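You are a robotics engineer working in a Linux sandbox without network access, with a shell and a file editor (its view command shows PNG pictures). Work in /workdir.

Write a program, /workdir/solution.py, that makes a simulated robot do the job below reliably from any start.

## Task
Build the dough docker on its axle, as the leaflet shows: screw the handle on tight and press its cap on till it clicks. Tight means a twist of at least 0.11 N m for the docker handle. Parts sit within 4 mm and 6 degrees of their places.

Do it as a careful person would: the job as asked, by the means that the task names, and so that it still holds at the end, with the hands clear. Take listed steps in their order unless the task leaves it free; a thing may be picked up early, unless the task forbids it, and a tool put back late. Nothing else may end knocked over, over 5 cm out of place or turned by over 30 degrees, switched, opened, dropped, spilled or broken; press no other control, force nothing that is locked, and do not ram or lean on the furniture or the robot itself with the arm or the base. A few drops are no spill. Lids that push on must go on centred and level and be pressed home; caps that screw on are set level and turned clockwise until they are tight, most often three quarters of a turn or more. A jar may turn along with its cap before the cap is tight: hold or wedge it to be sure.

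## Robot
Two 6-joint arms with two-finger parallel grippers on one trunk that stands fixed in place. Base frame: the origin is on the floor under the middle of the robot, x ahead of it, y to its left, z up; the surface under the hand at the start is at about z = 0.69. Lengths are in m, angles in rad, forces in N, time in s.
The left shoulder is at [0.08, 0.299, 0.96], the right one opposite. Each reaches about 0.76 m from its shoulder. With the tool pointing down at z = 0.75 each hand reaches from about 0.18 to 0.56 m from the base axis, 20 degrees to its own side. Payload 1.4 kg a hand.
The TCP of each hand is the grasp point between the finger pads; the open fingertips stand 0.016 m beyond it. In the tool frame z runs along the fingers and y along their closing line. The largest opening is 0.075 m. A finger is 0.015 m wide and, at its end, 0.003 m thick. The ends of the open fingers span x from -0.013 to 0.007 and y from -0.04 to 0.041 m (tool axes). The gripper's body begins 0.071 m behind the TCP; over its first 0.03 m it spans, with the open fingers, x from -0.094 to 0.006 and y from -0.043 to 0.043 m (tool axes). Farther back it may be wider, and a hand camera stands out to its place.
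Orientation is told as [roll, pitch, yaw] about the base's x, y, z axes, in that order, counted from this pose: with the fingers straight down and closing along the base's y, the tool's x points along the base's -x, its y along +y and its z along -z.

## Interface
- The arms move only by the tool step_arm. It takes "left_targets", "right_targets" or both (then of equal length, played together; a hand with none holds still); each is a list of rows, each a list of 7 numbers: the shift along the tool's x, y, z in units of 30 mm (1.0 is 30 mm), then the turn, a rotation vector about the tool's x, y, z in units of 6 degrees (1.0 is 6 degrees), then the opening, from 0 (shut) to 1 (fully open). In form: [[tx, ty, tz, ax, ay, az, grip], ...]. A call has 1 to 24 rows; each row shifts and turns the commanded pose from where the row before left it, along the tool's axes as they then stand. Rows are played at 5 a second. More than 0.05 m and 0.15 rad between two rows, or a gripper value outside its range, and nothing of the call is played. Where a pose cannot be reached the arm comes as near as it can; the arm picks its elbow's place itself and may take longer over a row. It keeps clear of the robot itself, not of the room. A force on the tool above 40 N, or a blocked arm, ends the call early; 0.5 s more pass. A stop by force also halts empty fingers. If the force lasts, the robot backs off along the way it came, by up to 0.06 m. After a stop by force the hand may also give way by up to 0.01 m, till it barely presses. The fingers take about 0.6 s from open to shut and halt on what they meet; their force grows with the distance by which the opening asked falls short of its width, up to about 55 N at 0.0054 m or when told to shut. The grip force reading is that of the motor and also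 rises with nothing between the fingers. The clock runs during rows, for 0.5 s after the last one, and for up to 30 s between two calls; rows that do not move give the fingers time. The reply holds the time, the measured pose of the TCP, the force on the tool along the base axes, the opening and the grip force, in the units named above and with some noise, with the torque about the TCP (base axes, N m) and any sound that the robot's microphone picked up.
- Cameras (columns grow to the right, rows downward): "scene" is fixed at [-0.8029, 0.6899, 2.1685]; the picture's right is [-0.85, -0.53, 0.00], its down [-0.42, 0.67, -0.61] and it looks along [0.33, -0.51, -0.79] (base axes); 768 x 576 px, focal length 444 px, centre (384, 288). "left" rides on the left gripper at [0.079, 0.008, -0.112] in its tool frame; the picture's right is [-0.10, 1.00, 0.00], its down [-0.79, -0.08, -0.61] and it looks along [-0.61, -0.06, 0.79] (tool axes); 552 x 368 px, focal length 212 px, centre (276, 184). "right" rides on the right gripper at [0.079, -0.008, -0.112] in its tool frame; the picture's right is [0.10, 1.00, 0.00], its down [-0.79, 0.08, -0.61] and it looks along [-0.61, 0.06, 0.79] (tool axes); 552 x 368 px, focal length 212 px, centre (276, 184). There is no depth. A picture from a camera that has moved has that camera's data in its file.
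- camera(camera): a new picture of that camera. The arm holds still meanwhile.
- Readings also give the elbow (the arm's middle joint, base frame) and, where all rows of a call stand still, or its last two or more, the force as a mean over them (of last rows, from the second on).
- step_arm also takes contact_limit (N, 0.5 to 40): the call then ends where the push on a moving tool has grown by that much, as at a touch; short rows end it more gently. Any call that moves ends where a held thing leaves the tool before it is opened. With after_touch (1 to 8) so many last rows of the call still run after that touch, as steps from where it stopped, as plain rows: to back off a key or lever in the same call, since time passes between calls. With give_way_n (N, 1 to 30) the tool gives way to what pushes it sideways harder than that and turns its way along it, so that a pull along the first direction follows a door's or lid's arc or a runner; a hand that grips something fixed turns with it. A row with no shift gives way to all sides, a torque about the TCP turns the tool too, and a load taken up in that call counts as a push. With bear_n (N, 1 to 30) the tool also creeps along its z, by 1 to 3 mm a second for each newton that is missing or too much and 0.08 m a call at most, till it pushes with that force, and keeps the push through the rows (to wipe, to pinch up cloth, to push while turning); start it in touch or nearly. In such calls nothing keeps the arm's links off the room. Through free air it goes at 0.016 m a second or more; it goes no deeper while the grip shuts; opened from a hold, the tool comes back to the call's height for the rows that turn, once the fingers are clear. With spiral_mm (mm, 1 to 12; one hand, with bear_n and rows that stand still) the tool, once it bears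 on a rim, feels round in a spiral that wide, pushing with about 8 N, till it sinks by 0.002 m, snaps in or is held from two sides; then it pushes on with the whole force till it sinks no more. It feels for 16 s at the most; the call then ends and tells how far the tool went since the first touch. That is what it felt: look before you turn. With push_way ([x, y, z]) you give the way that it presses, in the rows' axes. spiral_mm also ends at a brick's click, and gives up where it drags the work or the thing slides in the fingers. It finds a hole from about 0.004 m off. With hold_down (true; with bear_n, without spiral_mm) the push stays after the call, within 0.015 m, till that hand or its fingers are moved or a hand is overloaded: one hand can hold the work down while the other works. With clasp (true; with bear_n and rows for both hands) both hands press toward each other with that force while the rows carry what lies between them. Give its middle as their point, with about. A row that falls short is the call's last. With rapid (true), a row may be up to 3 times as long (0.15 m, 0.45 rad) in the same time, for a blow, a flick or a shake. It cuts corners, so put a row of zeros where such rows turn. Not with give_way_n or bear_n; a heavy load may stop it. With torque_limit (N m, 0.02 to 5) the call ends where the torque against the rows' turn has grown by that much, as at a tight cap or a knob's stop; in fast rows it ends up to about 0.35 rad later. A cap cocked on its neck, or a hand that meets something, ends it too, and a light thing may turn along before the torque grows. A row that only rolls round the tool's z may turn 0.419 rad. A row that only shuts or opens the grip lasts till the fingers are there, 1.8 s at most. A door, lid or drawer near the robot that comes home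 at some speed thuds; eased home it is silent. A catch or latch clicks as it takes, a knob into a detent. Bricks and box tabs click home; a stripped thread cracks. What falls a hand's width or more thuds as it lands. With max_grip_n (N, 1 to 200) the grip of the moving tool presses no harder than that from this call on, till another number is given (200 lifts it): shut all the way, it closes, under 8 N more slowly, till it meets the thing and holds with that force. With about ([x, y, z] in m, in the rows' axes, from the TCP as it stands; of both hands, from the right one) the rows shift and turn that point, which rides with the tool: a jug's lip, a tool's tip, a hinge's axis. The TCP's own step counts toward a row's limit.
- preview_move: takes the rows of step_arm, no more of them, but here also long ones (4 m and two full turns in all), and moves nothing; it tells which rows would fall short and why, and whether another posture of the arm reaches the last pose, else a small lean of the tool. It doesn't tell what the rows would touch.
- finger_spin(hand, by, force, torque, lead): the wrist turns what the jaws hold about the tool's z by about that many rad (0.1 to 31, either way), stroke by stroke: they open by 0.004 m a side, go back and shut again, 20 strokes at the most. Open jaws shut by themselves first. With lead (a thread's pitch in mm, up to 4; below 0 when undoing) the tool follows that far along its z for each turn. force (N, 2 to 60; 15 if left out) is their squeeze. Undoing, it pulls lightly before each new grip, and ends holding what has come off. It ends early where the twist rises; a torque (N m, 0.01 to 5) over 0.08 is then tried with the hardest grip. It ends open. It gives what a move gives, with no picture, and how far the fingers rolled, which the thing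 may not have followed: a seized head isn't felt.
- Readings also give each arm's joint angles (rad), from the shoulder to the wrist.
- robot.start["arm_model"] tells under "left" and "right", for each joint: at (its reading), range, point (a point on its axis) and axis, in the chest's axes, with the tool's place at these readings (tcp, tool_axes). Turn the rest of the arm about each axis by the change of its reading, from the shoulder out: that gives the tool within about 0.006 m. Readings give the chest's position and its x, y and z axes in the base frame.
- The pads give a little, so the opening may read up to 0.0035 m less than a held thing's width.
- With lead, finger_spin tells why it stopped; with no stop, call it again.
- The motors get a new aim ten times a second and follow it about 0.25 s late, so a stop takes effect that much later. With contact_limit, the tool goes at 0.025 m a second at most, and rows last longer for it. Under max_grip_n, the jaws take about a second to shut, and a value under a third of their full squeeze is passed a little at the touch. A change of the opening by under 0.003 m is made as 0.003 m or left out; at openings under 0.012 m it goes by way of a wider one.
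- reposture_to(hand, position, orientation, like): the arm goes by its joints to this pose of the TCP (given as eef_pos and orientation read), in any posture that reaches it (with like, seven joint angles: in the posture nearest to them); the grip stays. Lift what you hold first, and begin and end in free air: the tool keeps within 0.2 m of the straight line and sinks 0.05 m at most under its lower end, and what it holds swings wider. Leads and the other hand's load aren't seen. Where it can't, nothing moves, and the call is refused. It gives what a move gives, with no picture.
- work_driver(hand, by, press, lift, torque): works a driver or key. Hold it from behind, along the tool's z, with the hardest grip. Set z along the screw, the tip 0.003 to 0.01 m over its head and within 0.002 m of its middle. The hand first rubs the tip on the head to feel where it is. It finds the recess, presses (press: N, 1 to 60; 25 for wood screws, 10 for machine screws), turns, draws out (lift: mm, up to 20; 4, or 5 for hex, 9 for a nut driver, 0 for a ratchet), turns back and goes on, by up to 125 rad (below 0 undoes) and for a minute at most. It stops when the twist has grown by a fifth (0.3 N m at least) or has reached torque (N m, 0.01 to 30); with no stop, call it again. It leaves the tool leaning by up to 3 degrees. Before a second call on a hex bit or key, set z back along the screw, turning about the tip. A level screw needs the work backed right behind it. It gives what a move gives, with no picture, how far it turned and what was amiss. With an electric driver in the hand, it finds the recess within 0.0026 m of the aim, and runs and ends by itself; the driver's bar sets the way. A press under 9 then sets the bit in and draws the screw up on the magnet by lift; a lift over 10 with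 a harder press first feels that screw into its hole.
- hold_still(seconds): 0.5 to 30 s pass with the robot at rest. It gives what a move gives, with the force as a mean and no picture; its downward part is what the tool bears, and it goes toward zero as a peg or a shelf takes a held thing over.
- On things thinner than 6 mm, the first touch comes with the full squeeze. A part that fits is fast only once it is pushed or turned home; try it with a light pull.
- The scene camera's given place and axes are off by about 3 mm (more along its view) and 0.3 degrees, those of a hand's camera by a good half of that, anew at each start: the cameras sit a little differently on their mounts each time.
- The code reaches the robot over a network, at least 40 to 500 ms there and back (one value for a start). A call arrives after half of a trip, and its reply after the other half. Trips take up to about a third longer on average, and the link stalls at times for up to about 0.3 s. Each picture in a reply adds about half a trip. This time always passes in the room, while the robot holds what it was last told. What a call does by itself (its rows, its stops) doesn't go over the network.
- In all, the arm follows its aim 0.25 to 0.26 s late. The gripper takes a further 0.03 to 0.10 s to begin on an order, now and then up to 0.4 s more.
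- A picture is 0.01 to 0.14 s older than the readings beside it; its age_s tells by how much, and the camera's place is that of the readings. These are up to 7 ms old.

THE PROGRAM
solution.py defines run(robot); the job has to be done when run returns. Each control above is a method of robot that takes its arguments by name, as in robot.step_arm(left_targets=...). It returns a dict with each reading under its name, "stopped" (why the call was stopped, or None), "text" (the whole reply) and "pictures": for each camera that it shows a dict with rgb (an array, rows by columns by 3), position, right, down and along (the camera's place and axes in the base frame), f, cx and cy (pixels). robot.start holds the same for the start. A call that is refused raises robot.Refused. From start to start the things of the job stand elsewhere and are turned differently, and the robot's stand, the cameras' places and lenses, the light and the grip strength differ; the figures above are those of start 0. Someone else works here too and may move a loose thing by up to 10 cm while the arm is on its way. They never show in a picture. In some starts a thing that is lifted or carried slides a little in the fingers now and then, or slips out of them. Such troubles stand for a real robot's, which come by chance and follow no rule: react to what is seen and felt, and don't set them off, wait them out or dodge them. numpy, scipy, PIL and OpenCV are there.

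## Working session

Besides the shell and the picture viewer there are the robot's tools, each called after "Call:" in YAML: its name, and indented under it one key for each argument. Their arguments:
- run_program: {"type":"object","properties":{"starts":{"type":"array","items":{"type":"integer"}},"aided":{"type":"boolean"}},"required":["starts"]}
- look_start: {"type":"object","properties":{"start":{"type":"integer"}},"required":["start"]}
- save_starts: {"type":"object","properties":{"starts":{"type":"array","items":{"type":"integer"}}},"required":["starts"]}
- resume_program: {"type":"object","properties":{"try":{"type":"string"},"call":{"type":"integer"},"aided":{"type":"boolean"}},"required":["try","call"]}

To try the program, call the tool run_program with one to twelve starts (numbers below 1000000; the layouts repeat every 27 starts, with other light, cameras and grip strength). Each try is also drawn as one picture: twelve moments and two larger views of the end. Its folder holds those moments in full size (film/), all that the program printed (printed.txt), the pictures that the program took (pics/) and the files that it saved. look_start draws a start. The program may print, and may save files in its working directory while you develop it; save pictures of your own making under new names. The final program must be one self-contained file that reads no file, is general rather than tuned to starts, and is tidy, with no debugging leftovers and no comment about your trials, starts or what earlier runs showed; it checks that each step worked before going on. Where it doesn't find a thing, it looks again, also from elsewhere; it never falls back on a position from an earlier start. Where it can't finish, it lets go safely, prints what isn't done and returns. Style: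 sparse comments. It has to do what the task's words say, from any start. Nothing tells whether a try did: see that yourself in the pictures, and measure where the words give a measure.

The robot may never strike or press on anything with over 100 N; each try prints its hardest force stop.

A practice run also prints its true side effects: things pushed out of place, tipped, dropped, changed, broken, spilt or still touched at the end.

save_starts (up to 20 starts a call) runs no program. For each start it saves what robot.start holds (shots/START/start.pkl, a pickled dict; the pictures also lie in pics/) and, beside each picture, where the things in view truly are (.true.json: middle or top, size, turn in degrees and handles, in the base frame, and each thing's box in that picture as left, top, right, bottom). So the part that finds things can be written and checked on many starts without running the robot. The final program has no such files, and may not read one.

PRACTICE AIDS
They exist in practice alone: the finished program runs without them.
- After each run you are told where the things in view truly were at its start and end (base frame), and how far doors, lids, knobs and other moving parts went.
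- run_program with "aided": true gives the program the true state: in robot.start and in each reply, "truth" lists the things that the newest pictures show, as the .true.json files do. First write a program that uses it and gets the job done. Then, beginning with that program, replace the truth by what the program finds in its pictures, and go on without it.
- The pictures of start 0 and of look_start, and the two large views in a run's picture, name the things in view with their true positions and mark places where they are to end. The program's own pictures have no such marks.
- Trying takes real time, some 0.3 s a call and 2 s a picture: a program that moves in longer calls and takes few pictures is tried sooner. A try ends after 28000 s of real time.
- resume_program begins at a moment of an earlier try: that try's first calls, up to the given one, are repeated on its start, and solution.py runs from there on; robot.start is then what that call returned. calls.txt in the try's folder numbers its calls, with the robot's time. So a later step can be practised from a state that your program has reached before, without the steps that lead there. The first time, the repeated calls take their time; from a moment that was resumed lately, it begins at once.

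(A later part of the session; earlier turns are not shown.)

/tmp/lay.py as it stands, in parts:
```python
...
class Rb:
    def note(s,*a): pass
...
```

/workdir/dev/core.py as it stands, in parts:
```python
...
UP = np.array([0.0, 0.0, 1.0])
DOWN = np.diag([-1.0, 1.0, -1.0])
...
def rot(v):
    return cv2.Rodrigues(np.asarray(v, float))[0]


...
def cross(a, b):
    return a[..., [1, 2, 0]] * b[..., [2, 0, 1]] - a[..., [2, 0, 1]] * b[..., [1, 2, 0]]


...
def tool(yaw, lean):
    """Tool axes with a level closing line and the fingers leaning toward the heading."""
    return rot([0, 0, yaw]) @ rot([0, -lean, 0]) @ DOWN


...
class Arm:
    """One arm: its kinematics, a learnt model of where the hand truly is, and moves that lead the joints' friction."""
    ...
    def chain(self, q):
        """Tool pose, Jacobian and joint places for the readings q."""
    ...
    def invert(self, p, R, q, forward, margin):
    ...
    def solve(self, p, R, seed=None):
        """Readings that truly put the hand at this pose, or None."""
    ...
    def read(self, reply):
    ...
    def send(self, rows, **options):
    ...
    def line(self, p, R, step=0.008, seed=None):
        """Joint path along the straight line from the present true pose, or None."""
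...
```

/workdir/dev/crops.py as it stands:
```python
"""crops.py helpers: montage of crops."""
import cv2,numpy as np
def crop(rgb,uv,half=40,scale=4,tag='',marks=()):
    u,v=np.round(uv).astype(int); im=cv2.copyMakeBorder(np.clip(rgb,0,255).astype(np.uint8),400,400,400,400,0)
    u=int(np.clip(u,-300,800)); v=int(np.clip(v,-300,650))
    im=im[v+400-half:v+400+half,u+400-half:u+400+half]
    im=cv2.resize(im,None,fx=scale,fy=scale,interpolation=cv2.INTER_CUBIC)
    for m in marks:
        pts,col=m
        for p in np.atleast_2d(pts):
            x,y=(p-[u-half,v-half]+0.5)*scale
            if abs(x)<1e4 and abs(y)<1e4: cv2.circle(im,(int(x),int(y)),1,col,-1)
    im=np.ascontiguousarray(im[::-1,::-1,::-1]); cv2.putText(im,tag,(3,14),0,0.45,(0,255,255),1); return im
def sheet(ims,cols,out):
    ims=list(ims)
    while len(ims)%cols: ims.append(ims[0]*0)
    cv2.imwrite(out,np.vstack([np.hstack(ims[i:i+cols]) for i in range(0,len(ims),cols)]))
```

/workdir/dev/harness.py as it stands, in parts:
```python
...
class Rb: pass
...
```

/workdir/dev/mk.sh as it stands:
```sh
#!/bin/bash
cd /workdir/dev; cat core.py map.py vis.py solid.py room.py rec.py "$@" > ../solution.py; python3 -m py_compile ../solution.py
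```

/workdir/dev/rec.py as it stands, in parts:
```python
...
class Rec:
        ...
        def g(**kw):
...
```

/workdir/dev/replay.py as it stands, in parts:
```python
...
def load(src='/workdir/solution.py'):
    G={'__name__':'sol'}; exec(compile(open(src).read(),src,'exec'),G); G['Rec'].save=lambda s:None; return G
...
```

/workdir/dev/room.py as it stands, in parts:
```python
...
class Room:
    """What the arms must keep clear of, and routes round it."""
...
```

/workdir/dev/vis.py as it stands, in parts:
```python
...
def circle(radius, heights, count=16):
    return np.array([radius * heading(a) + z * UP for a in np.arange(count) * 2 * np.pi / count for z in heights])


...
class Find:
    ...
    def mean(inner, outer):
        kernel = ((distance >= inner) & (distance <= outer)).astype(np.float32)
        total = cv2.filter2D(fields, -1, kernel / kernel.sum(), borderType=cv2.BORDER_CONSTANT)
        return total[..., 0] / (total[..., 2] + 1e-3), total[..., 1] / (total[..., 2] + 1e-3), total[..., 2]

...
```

```bash
cd /workdir/runs; cat ../dev/harness.py | head -20; python3 - <<'EOF'
import pickle,collections,re
c=collections.Counter()
for s in (1,2,3,4,5,7):
    L=pickle.load(open('/workdir/runs/017_start%d/log.pkl'%s,'rb'))
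    for n,kw,r in L[1:]:
        if n=='step_arm':
            for l in r['text'].split('\n'):
                if not l.startswith(('clock','left_','right_','chest')): c[re.sub(r'[-\d.]+','#',l)[:260]]+=1
for k,v in c.most_common(30): print(v,k)
print(L[50][2]['text']); print(L[50][2].keys()); print(L[50][2]['left_eef_pos'],L[50][2]['left_joint angles'],L[50][2]['left_orientation'])
EOF
```

```text
"""Pictures of a logged run with a map fitted to them and tied to the truth."""
import sys,pickle,glob,os,time
sys.path.insert(0,'/workdir/dev')
from crops import *
exec(''.join(open('/workdir/dev/%s.py'%n).read() for n in('core','map','vis','solid')))
NM={'pin wheel':'wheel','spacer ring':'spacer','end flange':'flange','handle cap':'cap','docker handle':'handle','docker axle':'axle'}
np.set_printoptions(precision=4,suppress=True,linewidth=200)
class Rb: pass
def pictures(run):
    L=pickle.load(open(glob.glob('/workdir/runs/%s*'%run)[0]+'/log.pkl','rb'))
    rb=Rb(); rb.start=L[0][2]; arms=[Arm(rb,'left'),Arm(rb,'right')]; out=[]
    for i,(n,kw,r) in enumerate(L):
        if n=='camera' and kw['camera']!='scene':
            a=arms[kw['camera']=='right']; c=r['pictures'][a.side]
            rb.camera=lambda camera:{'pictures':{camera:dict(c,rgb=cv2.imdecode(c['rgb'],1))}}
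            p=a.shoot(); p.i=i; p.width=a.width; p.truth=[dict(t,kind=NM[t['name']]) for t in r.get('truth') or [] if t['name'] in NM]; out.append(p)
        elif n!='start' and 'left_eef_pos' in r or n!='start' and 'right_eef_pos' in r:
            for a in arms:
                if a.side+'_targets' in kw or kw.get('hand')==a.side: a.read(r)
    return arms,out
6037 left joints allow a turn about the tool's z of: [#, #]
2047 right joints allow a turn about the tool's z of: [#, #]
1055 stops so far: #
7 stopped in row # (left hand): the held thing left the tool; the commanded pose is now the measured one
7 stopped in row # (left hand): the arm was blocked; the commanded pose is now the measured one
5 heard: thud
3 stopped in row # (left hand): the arm was blocked (hand on something outside); the commanded pose is now the measured one
1 right hand out of reach, approached as far as the arm can: row # (row #: joint # at its end (# is at the shoulder); short by # m and # rad)
1 stopped in row # (right hand): the held thing left the tool; the commanded pose is now the measured one
1 heard: thud, thud
clock: 135.2
left_eef_pos: [0.3499, 0.076, 0.7216]
left_orientation: [-0.019, -0.372, -0.642]
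left_contact_force: [1.4, -1.2, -1.5]
left_ft_torque: [0.02, 0.02, -0.02]
left_width: 0.0521
left_grip_force: 0.0
left_joint angles: [0.649, 0.646, 0.0, 2.142, -0.019, 1.553, 0.007]
left_elbow: [0.203, 0.1921, 1.1711]
right_eef_pos: [0.2972, -0.4315, 1.0484]
right_orientation: [-0.007, -0.396, -0.508]
right_contact_force: [1.1, -0.9, 0.4]
right_ft_torque: [-0.03, 0.0, 0.02]
right_width: 0.075
right_grip_force: 0.1
right_joint angles: [-0.503, -0.168, 0.0, 1.71, 1.203, 1.58, 0.005]
right_elbow: [0.039, -0.2879, 1.22]
left joints allow a turn about the tool's z of: [2.094, -2.094]
chest position: [0.0, 0.0002, 0.96]
chest axes: [[1.0, 0.0, 0.0], [0.0, 1.0, 0.0], [0.0, 0.0, 1.0]]
dict_keys(['stopped', 'text', 'clock', 'left_eef_pos', 'left_orientation', 'left_contact_force', 'left_ft_torque', 'left_width', 'left_grip_force', 'left_joint angles', 'left_elbow', 'right_eef_pos', 'right_orientation', 'right_contact_force', 'right_ft_torque', 'right_width', 'right_grip_force', 'right_joint angles', 'right_elbow', "left joints allow a turn about the tool's z of", 'chest position', 'chest axes', 'truth', 'pictures'])
[0.3499, 0.076, 0.7216] [0.649, 0.646, 0.0, 2.142, -0.019, 1.553, 0.007] [-0.019, -0.372, -0.642]
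```

```bash
mkdir -p /tmp/id; cd /tmp/id; cat > ds.py <<'EOF'
import sys; sys.path.insert(0,'/workdir/dev')
from harness import *
def loads(a,q):
    p,R,J,P=a.chain(q)
    masses=np.array([1.0,1.0,0.4,0.35,0.6])
    centres=np.array([(P[1]+P[2])/2,(P[2]+P[3])/2,P[4],P[5],p+R@[-0.04,0,-0.09]])
    arms=np.triu(np.ones((6,6)))[:,1:,None]*(centres-P[:,None])
    return 9.81*(J[3:].T*cross(masses@arms,-UP)).sum(1)
def track(run,side):
    L=pickle.load(open(run+'/log.pkl','rb'))
    rb=Rb(); rb.start=L[0][2]; a=Arm(rb,side); out=[]; seg=0
    p,R=a.chain(a.q)[:2]; qc=a.q.copy(); p0,R0=p,R
    for i,(n,kw,r) in enumerate(L):
        if n=='step_arm' and side+'_targets' in kw:
            C=[qc]; q0=a.q.copy()
            for row in kw[side+'_targets']:
                p=p+R@np.array(row[:3])*0.03; R=R@rot(np.array(row[3:6])*np.radians(6))
                qc=a.invert(p,R,qc,a.chain,-0.1)[0]; C.append(qc)
            a.read(r)
            stop=bool(r['stopped']) or 'bear_n' in kw or 'out of reach' in r['text']
            out.append(dict(i=i,C=np.array(C),q0=q0,q=a.q.copy(),raw=a.joints.copy(),F=a.force,T=a.torque,stop=stop,seg=seg,t=r['clock'],load=loads(a,a.q),J=a.chain(a.q)[2],p=a.chain(a.q)[0],p0=p0,pc=p,width=a.width))
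            if stop: p,R=a.chain(a.q)[:2]; qc=a.q.copy(); seg+=1; p0=p
    return out
if __name__=='__main__':
    D={}
    for run in sorted(glob.glob('/workdir/runs/01[67]_*')):
        for side in ('left','right'): D[run.split('/')[-1],side]=track(run,side)
    pickle.dump(D,open('ds.pkl','wb')); print({k:(len(v),v[-1]['seg']) for k,v in D.items()})
EOF
time python3 ds.py
```

```text
{('016_start1', 'left'): (117, 0), ('016_start1', 'right'): (71, 0), ('016_start2', 'left'): (167, 2), ('016_start2', 'right'): (114, 3), ('016_start3', 'left'): (283, 1), ('016_start3', 'right'): (54, 0), ('016_start4', 'left'): (79, 0), ('016_start4', 'right'): (62, 0), ('017_start1', 'left'): (1411, 4), ('017_start1', 'right'): (459, 1), ('017_start2', 'left'): (1201, 2), ('017_start2', 'right'): (614, 1), ('017_start3', 'left'): (966, 7), ('017_start3', 'right'): (213, 0), ('017_start4', 'left'): (801, 1), ('017_start4', 'right'): (362, 0), ('017_start5', 'left'): (843, 1), ('017_start5', 'right'): (11, 0), ('017_start7', 'left'): (815, 1), ('017_start7', 'right'): (388, 0)}
real	0m23.275s
user	0m23.225s
sys	0m0.228s
```

```bash
cd /tmp/id; cat > pl.py <<'EOF'
import numpy as np,cv2
def scatter(series,title,size=(400,300),xl=None,yl=None):
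    W,H=size; im=np.full((H,W,3),255,np.uint8)
    X=np.concatenate([s[0] for s in series]); Y=np.concatenate([s[1] for s in series])
    x0,x1=xl or (X.min(),X.max()+1e-9); y0,y1=yl or (Y.min(),Y.max()+1e-9)
    f=lambda x,y:(int(35+(x-x0)/(x1-x0)*(W-45)),int(H-20-(y-y0)/(y1-y0)*(H-35)))
    for t in np.linspace(0,1,5):
        x=x0+t*(x1-x0); y=y0+t*(y1-y0)
        cv2.line(im,f(x,y0),f(x,y1),(225,225,225)); cv2.line(im,f(x0,y),f(x1,y),(225,225,225))
        cv2.putText(im,'%.3g'%x,(f(x,y0)[0]-12,H-5),0,0.35,(0,0,0)); cv2.putText(im,'%.3g'%y,(0,f(x0,y)[1]+4),0,0.35,(0,0,0))
    for s in series:
        pts=[f(x,y) for x,y in zip(s[0],s[1])]
        for k,p in enumerate(pts):
            cv2.circle(im,p,1 if len(pts)>60 else 2,s[2],-1)
            if len(s)>3 and k: cv2.line(im,pts[k-1],p,s[2])
    cv2.putText(im,title,(40,12),0,0.45,(0,0,0)); return im
def grid(ims,cols,out):
    while len(ims)%cols: ims.append(ims[0]*0+255)
    cv2.imwrite(out,np.vstack([np.hstack(ims[i:i+cols]) for i in range(0,len(ims),cols)]))
EOF
cat > p1.py <<'EOF'
import pickle,sys; from pl import *
D=pickle.load(open('ds.pkl','rb')); ims=[]
for key in [('017_start7','left'),('017_start5','left')]:
    T=[t for t in D[key] if t['seg']==0 and not t['stop'] and t['F'][2]<2.5 and t['q'][2]>0.9]
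    for j in range(6):
        S=[]
        for sg,col in((1,(0,0,255)),(-1,(255,0,0))):
            for big,c in ((1,col),(0,(0,180,255) if sg>0 else (200,200,0))):
                def lastdir(t):
                    d=np.diff(t['C'][:,j]); d=d[np.abs(d)>2e-4]; return np.sign(d[-1]) if len(d) else 0
                U=[t for t in T if lastdir(t)==sg and (t['q'][j]-t['q0'][j])*sg>0.004 and (abs(t['q'][j]-t['q0'][j])>0.04)==big]
                if U: S.append(([t['load'][j] if j in(1,2,3) else t['q'][j] for t in U],[1e3*(t['C'][-1,j]-t['q'][j]) for t in U],c))
        ims.append(scatter(S,'%s j%d'%(key[0][4:],j),yl=(-50,50)))
grid(ims,3,'/tmp/v126.png')
EOF
python3 p1.py
```

```text
(no output)
```

View /tmp/v126.png

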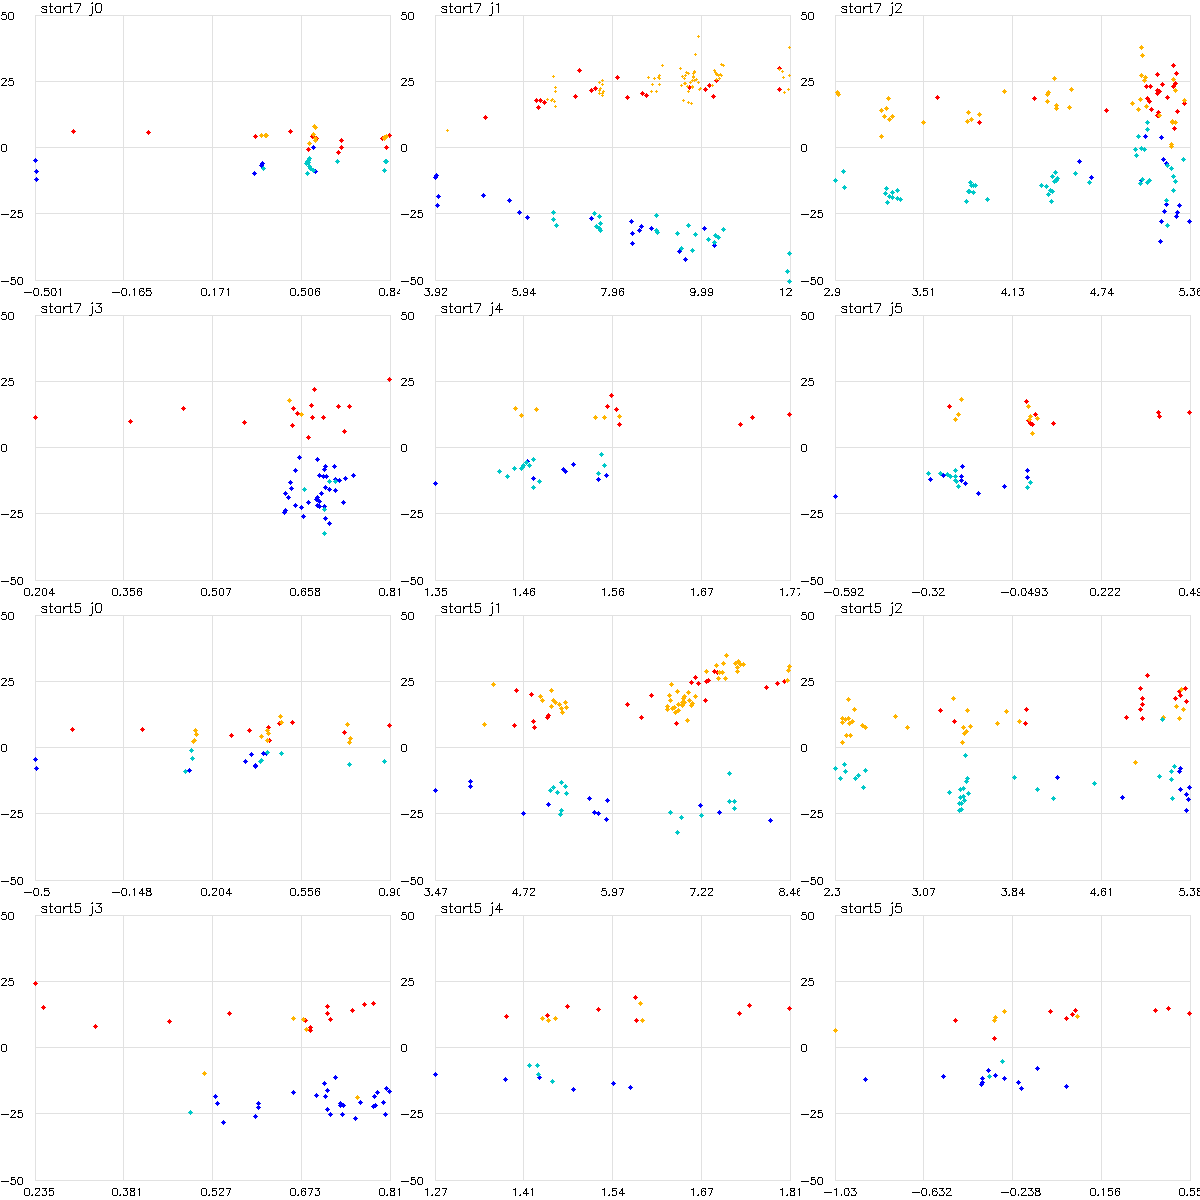

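```bash
cd /tmp/id; cat > p2.py <<'EOF'
import pickle,sys; from pl import *
D=pickle.load(open('ds.pkl','rb')); ims=[]
def lastdir(t,j):
    d=np.diff(t['C'][:,j]); d=d[np.abs(d)>2e-4]; return np.sign(d[-1]) if len(d) else 0
for key in [('017_start7','left'),('017_start5','left'),('017_start2','left')]:
    T=[t for t in D[key] if t['seg']==0 and not t['stop'] and t['F'][2]<2.5 and t['q'][2]>1.1]
    for j in (1,2,3):
        U=[t for t in T if lastdir(t,j)*(t['q'][j]-t['q0'][j])>0.004]
        s=np.array([lastdir(t,j) for t in U]); l=np.array([t['load'][j] for t in U]); y=np.array([1e3*(t['C'][-1,j]-t['q'][j]) for t in U]); q=np.array([t['q'][j] for t in U])
        A=np.c_[s,s*l,np.ones(len(s)),l]; x=np.linalg.lstsq(A,y,rcond=None)[0]; r=y-A@x
        print(key,j,x.round(1),'rms %.1f'%r.std(),len(U), 'autocorr %.2f'%np.corrcoef(r[1:],r[:-1])[0,1])
        ims.append(scatter([(q[s>0],(r*s)[s>0],(0,0,255)),(q[s<0],(r*s)[s<0],(255,0,0))],'%s j%d'%(key[0][4:],j),yl=(-15,15),size=(520,260)))
grid(ims,3,'/tmp/v127.png')
EOF
python3 p2.py
```

```text
('017_start7', 'left') 1 [ 5.1  2.5 -0.5 -0.4] rms 3.4 116 autocorr 0.31
('017_start7', 'left') 2 [ 8.5  1.8 -3.   0.7] rms 5.3 93 autocorr 0.32
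('017_start7', 'left') 3 [ 28.1 -18.4 -21.5  29.8] rms 5.8 48 autocorr 0.18
('017_start5', 'left') 1 [ 2.5  2.8 -7.7  1. ] rms 5.1 103 autocorr 0.60
('017_start5', 'left') 2 [ 7.7  1.4 -6.   1.3] rms 5.9 88 autocorr 0.19
('017_start5', 'left') 3 [ 22.4 -11.1  -6.2   0.1] rms 6.4 48 autocorr -0.10
('017_start2', 'left') 1 [10.   1.9  2.1 -0.6] rms 6.2 244 autocorr 0.58
('017_start2', 'left') 2 [12.8 -0.2 -7.3  3.7] rms 13.1 224 autocorr 0.79
('017_start2', 'left') 3 [14.7  2.9 -5.4 -1.1] rms 8.4 108 autocorr 0.55
```

View /tmp/v127.png

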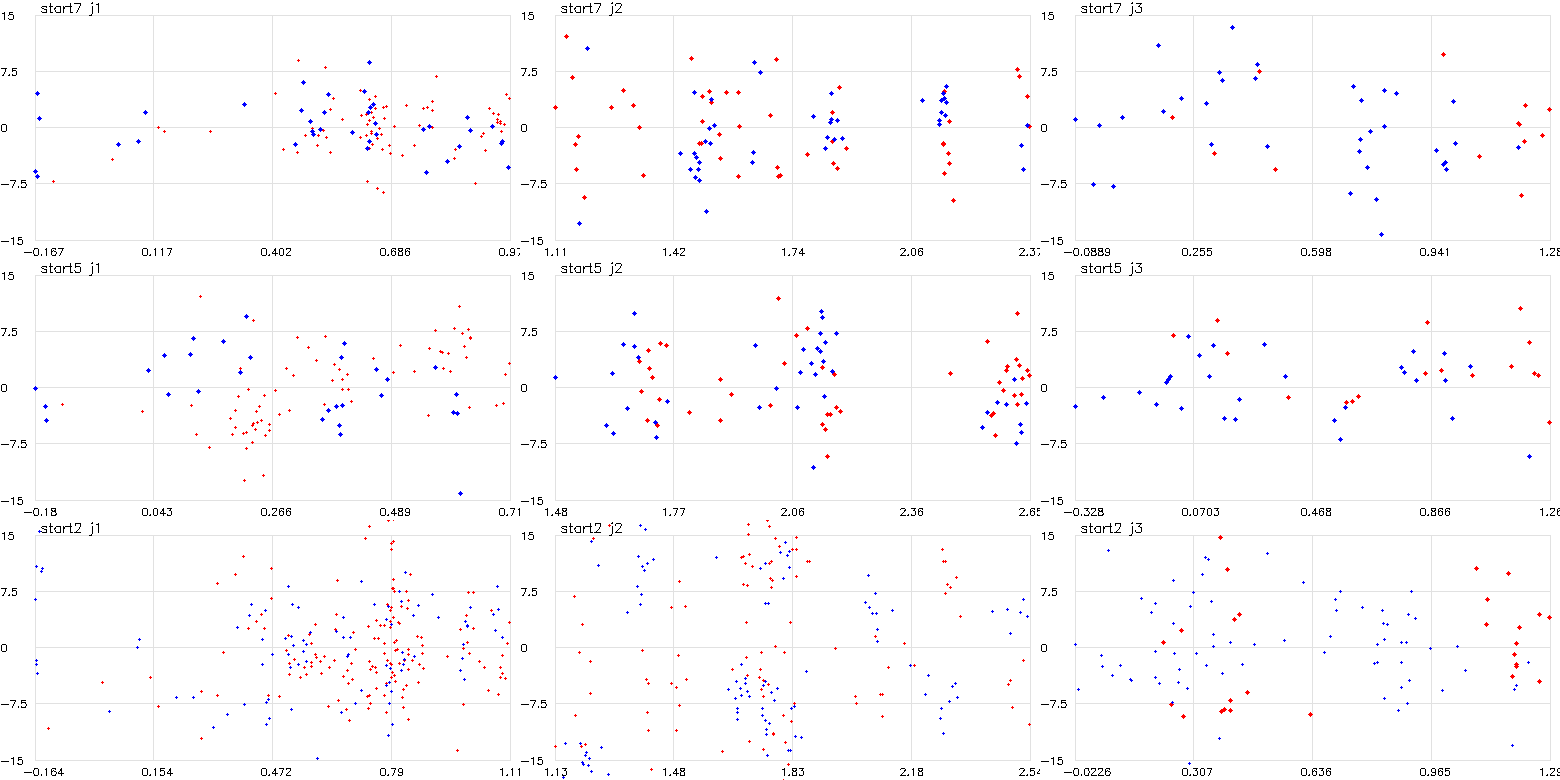

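```bash
cd /tmp/id; cat > p3.py <<'EOF'
import pickle,sys; from pl import *
D=pickle.load(open('ds.pkl','rb')); ims=[]
def lastdir(t,j):
    d=np.diff(t['C'][:,j]); d=d[np.abs(d)>2e-4]; return np.sign(d[-1]) if len(d) else 0
for key in [('017_start7','left'),('017_start2','left'),('017_start1','left')]:
    T=[t for t in D[key] if not t['stop'] and t['F'][2]<2.5 and t['q'][2]>1.1]
    print(key,[t['i'] for t in D[key] if t['stop']])
    for j,(f0,mu) in ((1,(5,2.5)),(2,(8,1.6)),(3,(15,0)),(4,(11,0))):
        U=[t for t in T if lastdir(t,j)*(t['q'][j]-t['q0'][j])>0.004]
        s=np.array([lastdir(t,j) for t in U]); l=np.array([t['load'][j] for t in U]); y=np.array([1e3*(t['C'][-1,j]-t['q'][j]) for t in U]); q=np.array([t['i'] for t in U])
        r=y-s*(f0+mu*l)
        ims.append(scatter([(q[s>0],r[s>0],(0,0,255)),(q[s<0],r[s<0],(255,0,0))],'%s j%d'%(key[0][4:],j),yl=(-40,40),size=(400,260)))
grid(ims,4,'/tmp/v128.png')
EOF
python3 p3.py
```

```text
('017_start7', 'left') [530]
('017_start2', 'left') [1562, 1668]
('017_start1', 'left') [157, 918, 1158, 1219]
```

View /tmp/v128.png

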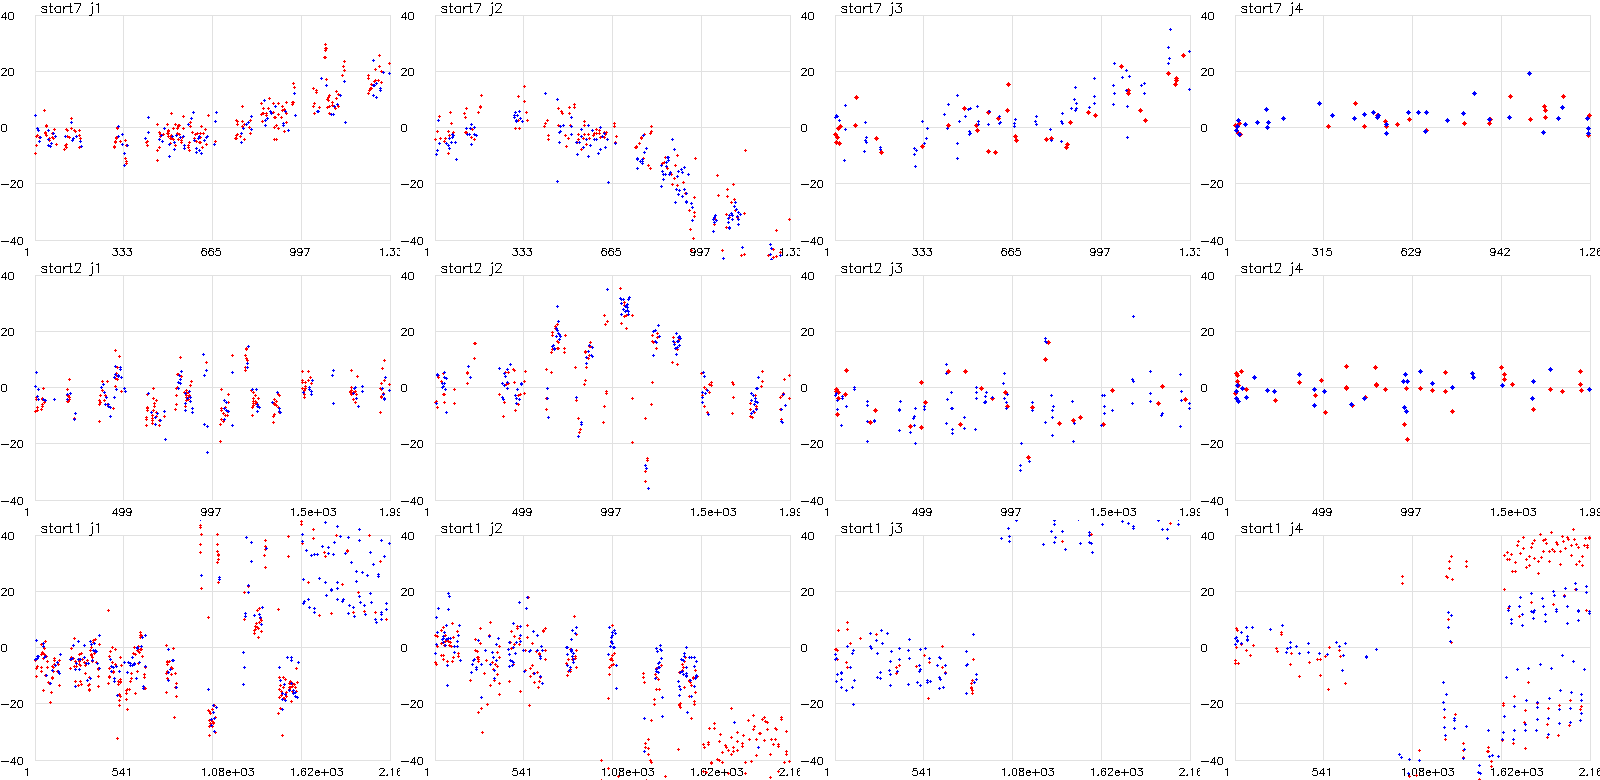

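```bash
cd /tmp/id; cat > p4.py <<'EOF'
import pickle,sys; from pl import *
D=pickle.load(open('ds.pkl','rb')); ims=[]
def lastdir(t,j):
    d=np.diff(t['C'][:,j]); d=d[np.abs(d)>2e-4]; return np.sign(d[-1]) if len(d) else 0
for j in range(6):
    X=[];Y=[];R=[]
    for key,T in D.items():
        for a,b in zip(T,T[1:]):
            if a['seg']>0 or a['stop'] or b['stop'] or max(a['F'][2],b['F'][2])>2.0 or a['q'][2]<1.3 or min(a['p'][2],b['p'][2])<0.735 and j in (1,2,3) : continue
            s,u=lastdir(a,j),lastdir(b,j)
            if s*(a['q'][j]-a['q0'][j])<0.003 or u*(b['q'][j]-b['q0'][j])<0.003: continue
            e=(b['C'][-1,j]-b['q'][j])-(a['C'][-1,j]-a['q'][j]); d=abs(b['C'][-1,j]-a['C'][-1,j])
            if s==u: X.append(d*1e3); Y.append(e*1e3*s)
    X,Y=np.array(X),np.array(Y)
    print(j,[(lo,int(((X>=lo)&(X<hi)).sum()),round(float(Y[(X>=lo)&(X<hi)].mean()),1),round(float(Y[(X>=lo)&(X<hi)].std()),1)) for lo,hi in((0,6),(6,12),(12,25),(25,60),(60,150),(150,900)) if ((X>=lo)&(X<hi)).any()])
    ims.append(scatter([(np.log10(X+1),Y,(0,0,255))],'j%d'%j,yl=(-20,20),size=(500,260)))
grid(ims,3,'/tmp/v129.png')
EOF
python3 p4.py
```

```text
0 [(0, 21, -1.1, 1.3), (6, 28, -0.4, 2.3), (12, 8, 1.3, 3.3), (25, 12, 1.2, 2.6), (60, 35, -0.2, 4.0), (150, 135, 0.5, 3.6)]
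1 [(0, 19, -3.1, 2.8), (6, 39, -0.4, 2.9), (12, 28, 1.3, 3.4), (25, 43, 0.3, 3.3), (60, 62, 0.7, 3.8), (150, 57, -6.0, 10.1)]
2 [(0, 37, -3.8, 5.1), (6, 29, -2.7, 3.5), (12, 40, -1.9, 5.6), (25, 28, -3.5, 8.8), (60, 28, 0.2, 9.4), (150, 98, 3.5, 10.7)]
3 [(0, 5, -6.1, 2.5), (6, 3, -4.6, 3.6), (12, 9, -1.3, 7.0), (25, 19, -2.4, 5.6), (60, 72, -2.8, 7.1), (150, 69, 1.5, 9.2)]
4 [(0, 27, -3.1, 5.3), (6, 13, -2.1, 3.1), (12, 12, -0.5, 6.5), (25, 21, -0.3, 4.4), (60, 9, 0.5, 5.4), (150, 13, 2.2, 4.3)]
5 [(0, 16, -3.0, 1.9), (6, 11, -0.3, 2.5), (12, 11, -3.5, 6.1), (25, 12, -4.8, 7.4), (60, 13, -1.6, 4.9), (150, 34, 0.3, 8.0)]
```

```bash
cd /workdir/dev; cat > x4.py <<'EOF'

def run(robot):
    robot = Rec(robot)
    arms = [Arm(robot, 'left'), Arm(robot, 'right')]
    room = Room(arms); a = arms[0]; out = []
    def go(c, tag, n=1, rest=0):
        path = np.linspace(a.aim, c, n + 1)[1:] if np.ndim(c) == 1 else np.array(c)
        a.sag = np.zeros(6)
        rows = a.rows(np.vstack([path] + [path[-1:]] * rest), a.grip); a.aim = path[-1]; a.send(rows)
        out.append((tag, a.aim.copy(), a.q.copy(), a.joints.copy(), a.force.copy(), a.reply['clock']))
    q0 = a.solve(np.array([0.42, 0.36, 0.83]), tool(0.1, 0.38))
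    go(q0, 'go', 16, 2)
    E = np.eye(6)
    for j, span in ((2, 0.07), (1, 0.08), (3, 0.06)):
        for sign, share in ((1, 0.7), (-1, 1.4), (1, 1.4), (-1, 0.7)):
            for k in range(int(span * share / 0.003)):
                go(a.aim + sign * 0.003 * E[j], 'ramp%d' % j)
    for k in range(3):
        go(a.aim + 0.06 * (-1) ** k * (E[1] + E[2] + E[3]), 'pre', 4, 1)
        a.read(robot.hold_still(seconds=5)); out.append(('hold', a.aim.copy(), a.q.copy(), a.joints.copy(), a.force.copy(), a.reply['clock']))
    dice = np.random.default_rng(0); band = np.array([5, 24, 16, 16, 12, 12]) * 1e-3
    for name, amps in (('d12', np.linspace(1.7, 0.4, 12)), ('d22', np.linspace(1.7, 0.4, 22)), ('d2x', np.repeat(np.linspace(1.6, 0.4, 11), 2))):
        for k in range(12):
            c = q0 + dice.normal(size=6) * 0.015
            signs = (-1.0) ** (np.arange(len(amps)) // (2 if name == 'd2x' else 1))
            go(list(c + np.outer(amps * signs, band * [1, 1, -1, 1, 1, 1])) + [c], name)
    for n in (1, 3, 8):
        for k in range(10):
            c = q0 + dice.normal(size=6) * 0.01
            go(c - 0.04 * np.array([0.5, 1.6, 1.2, 1.2, 1, 1]), 'back', 2)
            go(c + band, 'ap%d' % n, n, 1)
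    for k in range(6):
        c = q0 + dice.normal(size=6) * 0.03
        p, R = a.chain(c)[:2]
        t = time.time()
        r = robot.reposture_to(hand='left', position=[float(x) for x in p], orientation=[float(x) for x in Rotation.from_matrix(R @ DOWN).as_euler('xyz')])
        a.read(r); a.aim = c; out.append(('repo', c, a.q.copy(), a.joints.copy(), a.force.copy(), a.reply['clock']))
        robot.note(r['text'][-300:], time.time() - t)
        go(c, 'after')
    pickle.dump(out, open('out.pkl', 'wb')); print(' ' * 2500)
EOF
./mk.sh x4.py
```

```text
(no output)
```

Call:
run_program:
  starts: [0]
  aided: true

```text
start 0: the program ran to its end; ended at 544 s after 401 calls; force stops 0; side effects: none; picture: runs/018_start0/film.png
truly, at the start (base frame, m): end flange middle [0.304, 0.175, 0.706], turned -90.0 degrees; pin wheel middle [0.328, 0.259, 0.706], turned 154.0 degrees; spacer ring middle [0.519, 0.03, 0.706], turned -56.0 degrees; pin wheel middle [0.384, 0.538, 0.706], turned -97.0 degrees; spacer ring middle [0.509, -0.04, 0.706], turned -22.0 degrees; pin wheel middle [0.508, 0.52, 0.706], turned 39.0 degrees; spacer ring middle [0.524, -0.11, 0.706], turned 12.0 degrees; pin wheel middle [0.597, 0.481, 0.706], turned 92.0 degrees; spacer ring middle [0.471, 0.04, 0.706], turned 120.0 degrees; pin wheel middle [0.434, 0.365, 0.706], turned 63.0 degrees; spacer ring middle [0.429, -0.05, 0.706], turned 80.0 degrees; pin wheel middle [0.31, 0.457, 0.706], turned -11.0 degrees; spacer ring middle [0.444, -0.12, 0.706], turned 114.0 degrees; pin wheel middle [0.288, 0.346, 0.706], turned -82.0 degrees; end flange middle [0.304, 0.095, 0.706], turned 148.0 degrees; docker handle middle [0.484, -0.185, 0.737], turned -90.0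 degrees
truly, at the end (base frame, m): end flange middle [0.304, 0.175, 0.706], turned -90.0 degrees; pin wheel middle [0.328, 0.259, 0.706], turned 154.0 degrees; spacer ring middle [0.519, 0.03, 0.706], turned -56.0 degrees; pin wheel middle [0.384, 0.538, 0.706], turned -97.0 degrees; spacer ring middle [0.509, -0.04, 0.706], turned -22.0 degrees; pin wheel middle [0.508, 0.52, 0.706], turned 39.0 degrees; spacer ring middle [0.524, -0.11, 0.706], turned 12.0 degrees; pin wheel middle [0.597, 0.481, 0.706], turned 92.0 degrees; spacer ring middle [0.471, 0.04, 0.706], turned 120.0 degrees; pin wheel middle [0.434, 0.365, 0.706], turned 63.0 degrees; spacer ring middle [0.429, -0.05, 0.706], turned 80.0 degrees; pin wheel middle [0.31, 0.457, 0.706], turned -11.0 degrees; spacer ring middle [0.444, -0.12, 0.706], turned 114.0 degrees; pin wheel middle [0.288, 0.346, 0.706], turned -82.0 degrees; end flange middle [0.304, 0.095, 0.706], turned 148.0 degrees; docker handle middle [0.484, -0.185, 0.737], turned -90.0 degrees
```

```bash
cd /tmp/id; cat > p5.py <<'EOF'
import pickle,sys; from pl import *
np.set_printoptions(precision=1,suppress=True,linewidth=220)
O=pickle.load(open('/workdir/runs/018_start0/out.pkl','rb')); ims=[]
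for j in (2,1,3):
    U=[o for o in O if o[0]=='ramp%d'%j]; c=np.array([o[1][j] for o in U])*1e3; q=np.array([o[2][j] for o in U])*1e3
    n=len(c); b=[0,int(n/6),int(n/2),int(5*n/6),n]; cols=[(0,0,255),(255,0,0),(0,160,0),(200,0,200)]
    ims.append(scatter([(q[b[k]:b[k+1]],(c-q)[b[k]:b[k+1]],cols[k],1) for k in range(4)],'j%d c-q vs q'%j,size=(520,420)))
grid(ims,3,'/tmp/v130.png')
for tag in ('pre','hold','repo','after'):
    for o in O:
        if o[0]==tag: print(tag,(o[1]-o[2])*1e3,o[5])
for tag in ('d12','d22','d2x','ap1','ap3','ap8'):
    e=np.array([(o[1]-o[2])*1e3 for o in O if o[0]==tag]); print(tag,e.mean(0),e.std(0))
EOF
python3 p5.py; tail -3 /workdir/runs/018_start0/notes.txt
```

```text
pre [ 2.8 13.5 18.8 10.5 -3.4 -3.7] 259.5
pre [  2.2 -25.8 -21.   -9.   -3.6  -2.4] 266.9
pre [-1.4 18.  15.9 12.3 -5.3 -4.5] 274.2
hold [ 3.2 13.2 17.  10.7 -3.2 -3.5] 265.2
hold [  1.5 -25.3 -18.9  -7.4  -4.8  -3.7] 272.6
hold [-1.3 18.4 13.4 12.1 -4.1 -4.4] 280.0
repo [  3.6 -29.7   7.3  12.4 -14.9  12.6] 533.8
repo [ -3.2  19.  -23.2  18.5 -19.8  17.5] 535.6
repo [  4.2 -30.   16.3  15.4   7.9 -33.8] 537.4
repo [ -3.6 -23.9   0.6   5.3  18.9  28.9] 539.2
repo [ -3.4  10.3  13.3 -19.8  20.9  11.3] 541.0
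repo [  2.8 -28.3  11.1 -20.6  10.2  -3.5] 542.8
after [  2.8 -26.1   7.2  11.6 -14.5  11.8] 534.7
after [ -0.9  18.3 -22.9  18.3 -12.5  17.1] 536.5
after [  4.  -24.8  15.1  14.3   8.8 -17.1] 538.3
after [ -3.1 -24.4   1.1   4.6  13.2  17. ] 540.1
after [ -2.5   9.5  13.6 -20.2  18.7  12. ] 541.9
after [  3.4 -25.6  10.8 -19.9  10.2  -3.8] 543.7
d12 [ 0.2 -9.5 -0.8  0.8 -3.9 -0.9] [2.3 6.3 6.2 9.2 6.2 6.7]
d22 [ 0.4 -5.8 -3.2  1.9 -1.3  0.6] [2.5 7.7 5.3 7.8 5.6 6.3]
d2x [-1.7 -3.3 -5.2  1.5 -1.6 -1.4] [2.3 2.3 4.  4.5 1.9 3.3]
ap1 [ 4.1 12.2  8.3 16.8 12.8 15.8] [4.1 8.3 9.8 9.  2.6 3.7]
ap3 [ 6.8 17.1  5.9 18.8 14.2 18. ] [3.4 4.9 7.5 5.1 2.4 4.9]
ap8 [ 4.6 18.  13.3 16.2 11.7 14. ] [1.6 3.1 4.5 4.  2.  1.6]
right_elbow: [0.132, -0.2289, 1.211]
chest position: [-0.0001, 0.0001, 0.96]
chest axes: [[1.0, 0.0, 0.0], [0.0, 1.0, 0.0], [0.0, 0.0, 1.0]] 0.2068
```

View /tmp/v130.png

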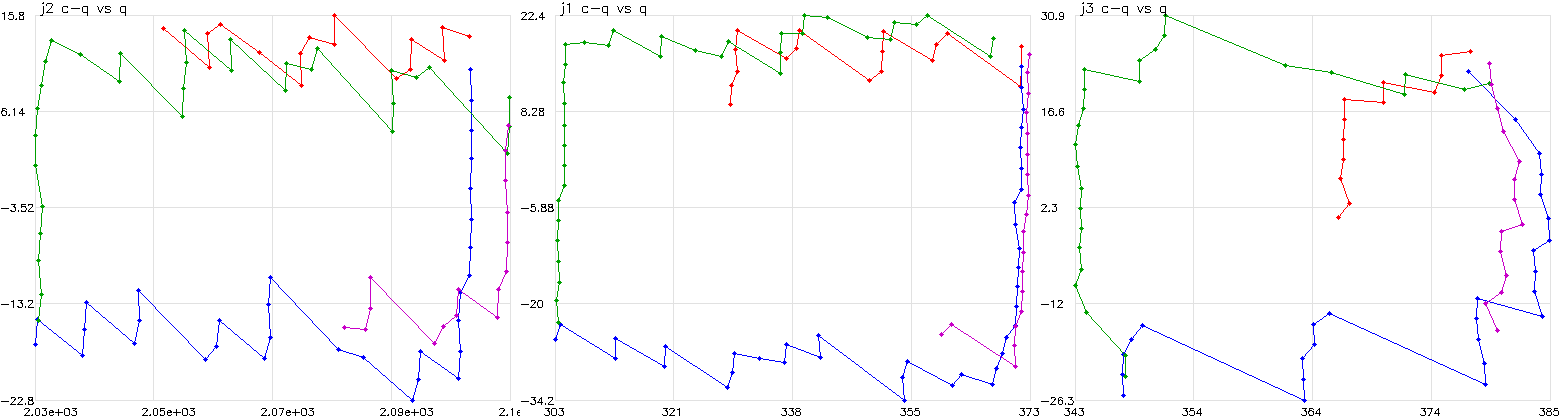

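```bash
cd /tmp/id; cat > p6.py <<'EOF'
import pickle,sys; from pl import *
np.set_printoptions(precision=1,suppress=True,linewidth=220)
D=pickle.load(open('ds.pkl','rb')); ims=[]
def lastdir(t,j):
    d=np.diff(t['C'][:,j]); d=d[np.abs(d)>2e-4]; return np.sign(d[-1]) if len(d) else 0
def skew(v): return np.array([[0,-v[2],v[1]],[v[2],0,-v[0]],[-v[1],v[0],0]])
SIG=np.array([2.2,3.3,4.5,5,3,3.5])*1e-3
def filt(T,qp=0.00012,qr=0.0002):
    # state: twist about (0.4,0,0.8) (6), f0 (6), mu (2), g(3)
    x=np.r_[np.zeros(6),np.array([4.5,5,8,15,11,12])*1e-3,0.0025,0.0016,0,0,0]
    P=np.diag(np.r_[[0.003]*3,[0.006]*3,[0.001,0.003,0.003,0.003,0.003,0.003],0.0004,0.0005,0.0005,0.0005,0.003]**2)
    out=[];inn=[[] for _ in range(6)]
    for t in T:
        P[:6,:6]+=np.diag([qp**2]*3+[qr**2]*3)
        if t['stop']: x[:6]=0; P[:6]=0; P[:,:6]=0; P[:6,:6]=np.diag([0.01**2]*3+[0.03**2]*3); continue
        if t['F'][2]>2.5 or t['q'][2]<0.9: continue
        G=np.linalg.solve(t['J'],np.block([[np.eye(3),-skew(t['p']-[0.4,0,0.8])],[np.zeros((3,3)),np.eye(3)]]))
        for j in range(6):
            s=lastdir(t,j)
            if s*(t['q'][j]-t['q0'][j])<0.004: continue
            h=np.zeros(len(x)); h[:6]=G[j]; h[6+j]=s
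            if j in(1,2): h[11+j]=s*abs(t['load'][j])
            if j in(1,2,3): h[13+j]=t['load'][j]
            e=t['C'][-1,j]-t['q'][j]-h@x; S=h@P@h+SIG[j]**2; inn[j].append(e)
            S*=max(1,e*e/S/6)
            K=P@h/S; x=x+K*e; P=P-np.outer(K,h@P)
        out.append((t['i'],x.copy()))
    return out,inn
if __name__=='__main__':
  for key in [k for k in D if k[0][:3]=='017' and len(D[k])>200]:
    out,inn=filt(D[key]); I=np.array([o[0] for o in out]); X=np.array([o[1] for o in out])*1e3
    print(key[0][4:],key[1][0],X[-1,6:],'inn',np.array([1.48*np.median(np.abs(e)) for e in inn])*1e3,[t['i'] for t in D[key] if t['stop']][:4])
    if key[1]=='left':
        cols=[(0,0,255),(0,160,0),(255,0,0)]
        ims.append(scatter([(I,X[:,k],cols[k]) for k in range(3)],key[0]+' shift',yl=(-12,12),size=(390,240)))
        ims.append(scatter([(I,X[:,3+k],cols[k]) for k in range(3)],key[0]+' turn',yl=(-40,40),size=(390,240)))
  grid(ims,4,'/tmp/v131.png')
EOF
python3 p6.py
```

```text
start1 l [ 6.6  3.7  8.3 16.1  9.9 11.6  2.5  1.1 -0.4 -0.4 -2.9] inn [3.3 4.3 6.3 4.7 3.1 3.3] [157, 918, 1158, 1219]
start1 r [ 5.5  2.5  9.  15.  12.7 15.3  2.6  1.4 -0.2 -1.5  4.5] inn [3.3 5.1 6.2 5.  2.9 3.7] [734]
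start2 l [ 4.8  3.1 10.  15.1 11.5 12.4  2.6  0.8 -0.2 -0.7 -1.1] inn [3.4 3.6 5.2 5.  3.7 3.7] [1562, 1668]
start2 r [ 6.4  4.2  8.4 11.9 12.3 14.6  2.6  1.2  0.  -1.  -0.3] inn [4.  3.6 6.  5.9 4.6 3. ] [560]
start3 l [ 6.1  4.9  9.4 13.6 14.1 11.   2.5  1.1 -0.5 -0.9 -1.5] inn [3.2 3.1 4.5 4.7 3.7 4.2] [587, 1288, 1290, 1292]
start3 r [ 5.3  4.6  8.3 15.8 12.2 14.   2.3  1.4 -0.1 -0.9  0.4] inn [4.5 4.4 7.5 5.5 3.  3.2] []
start4 l [ 4.7  5.2  8.9 14.1 11.9 13.8  2.4  1.2 -0.4 -0.7 -1.6] inn [2.5 3.3 4.3 5.2 2.9 3.5] [1085]
start4 r [ 5.2  4.5  7.4 12.2 14.7 13.5  2.6  1.5 -0.4 -0.3 -2.7] inn [3.9 4.1 5.5 4.8 4.4 4.1] []
start5 l [ 4.5  6.1  8.  15.  12.2 11.5  2.4  1.2 -0.3 -0.7 -2.5] inn [3.4 3.9 5.  5.3 3.3 3.9] [240]
start7 l [ 5.2  4.9 11.2 13.6 10.8 12.3  2.6  1.  -0.4 -0.6 -0.8] inn [2.1 3.7 4.5 4.9 2.9 3.2] [530]
start7 r [ 5.   4.6  7.9 14.7 10.5 13.   2.5  1.7 -0.2 -1.1  1.6] inn [3.6 3.1 5.9 4.6 3.8 3.6] []
```

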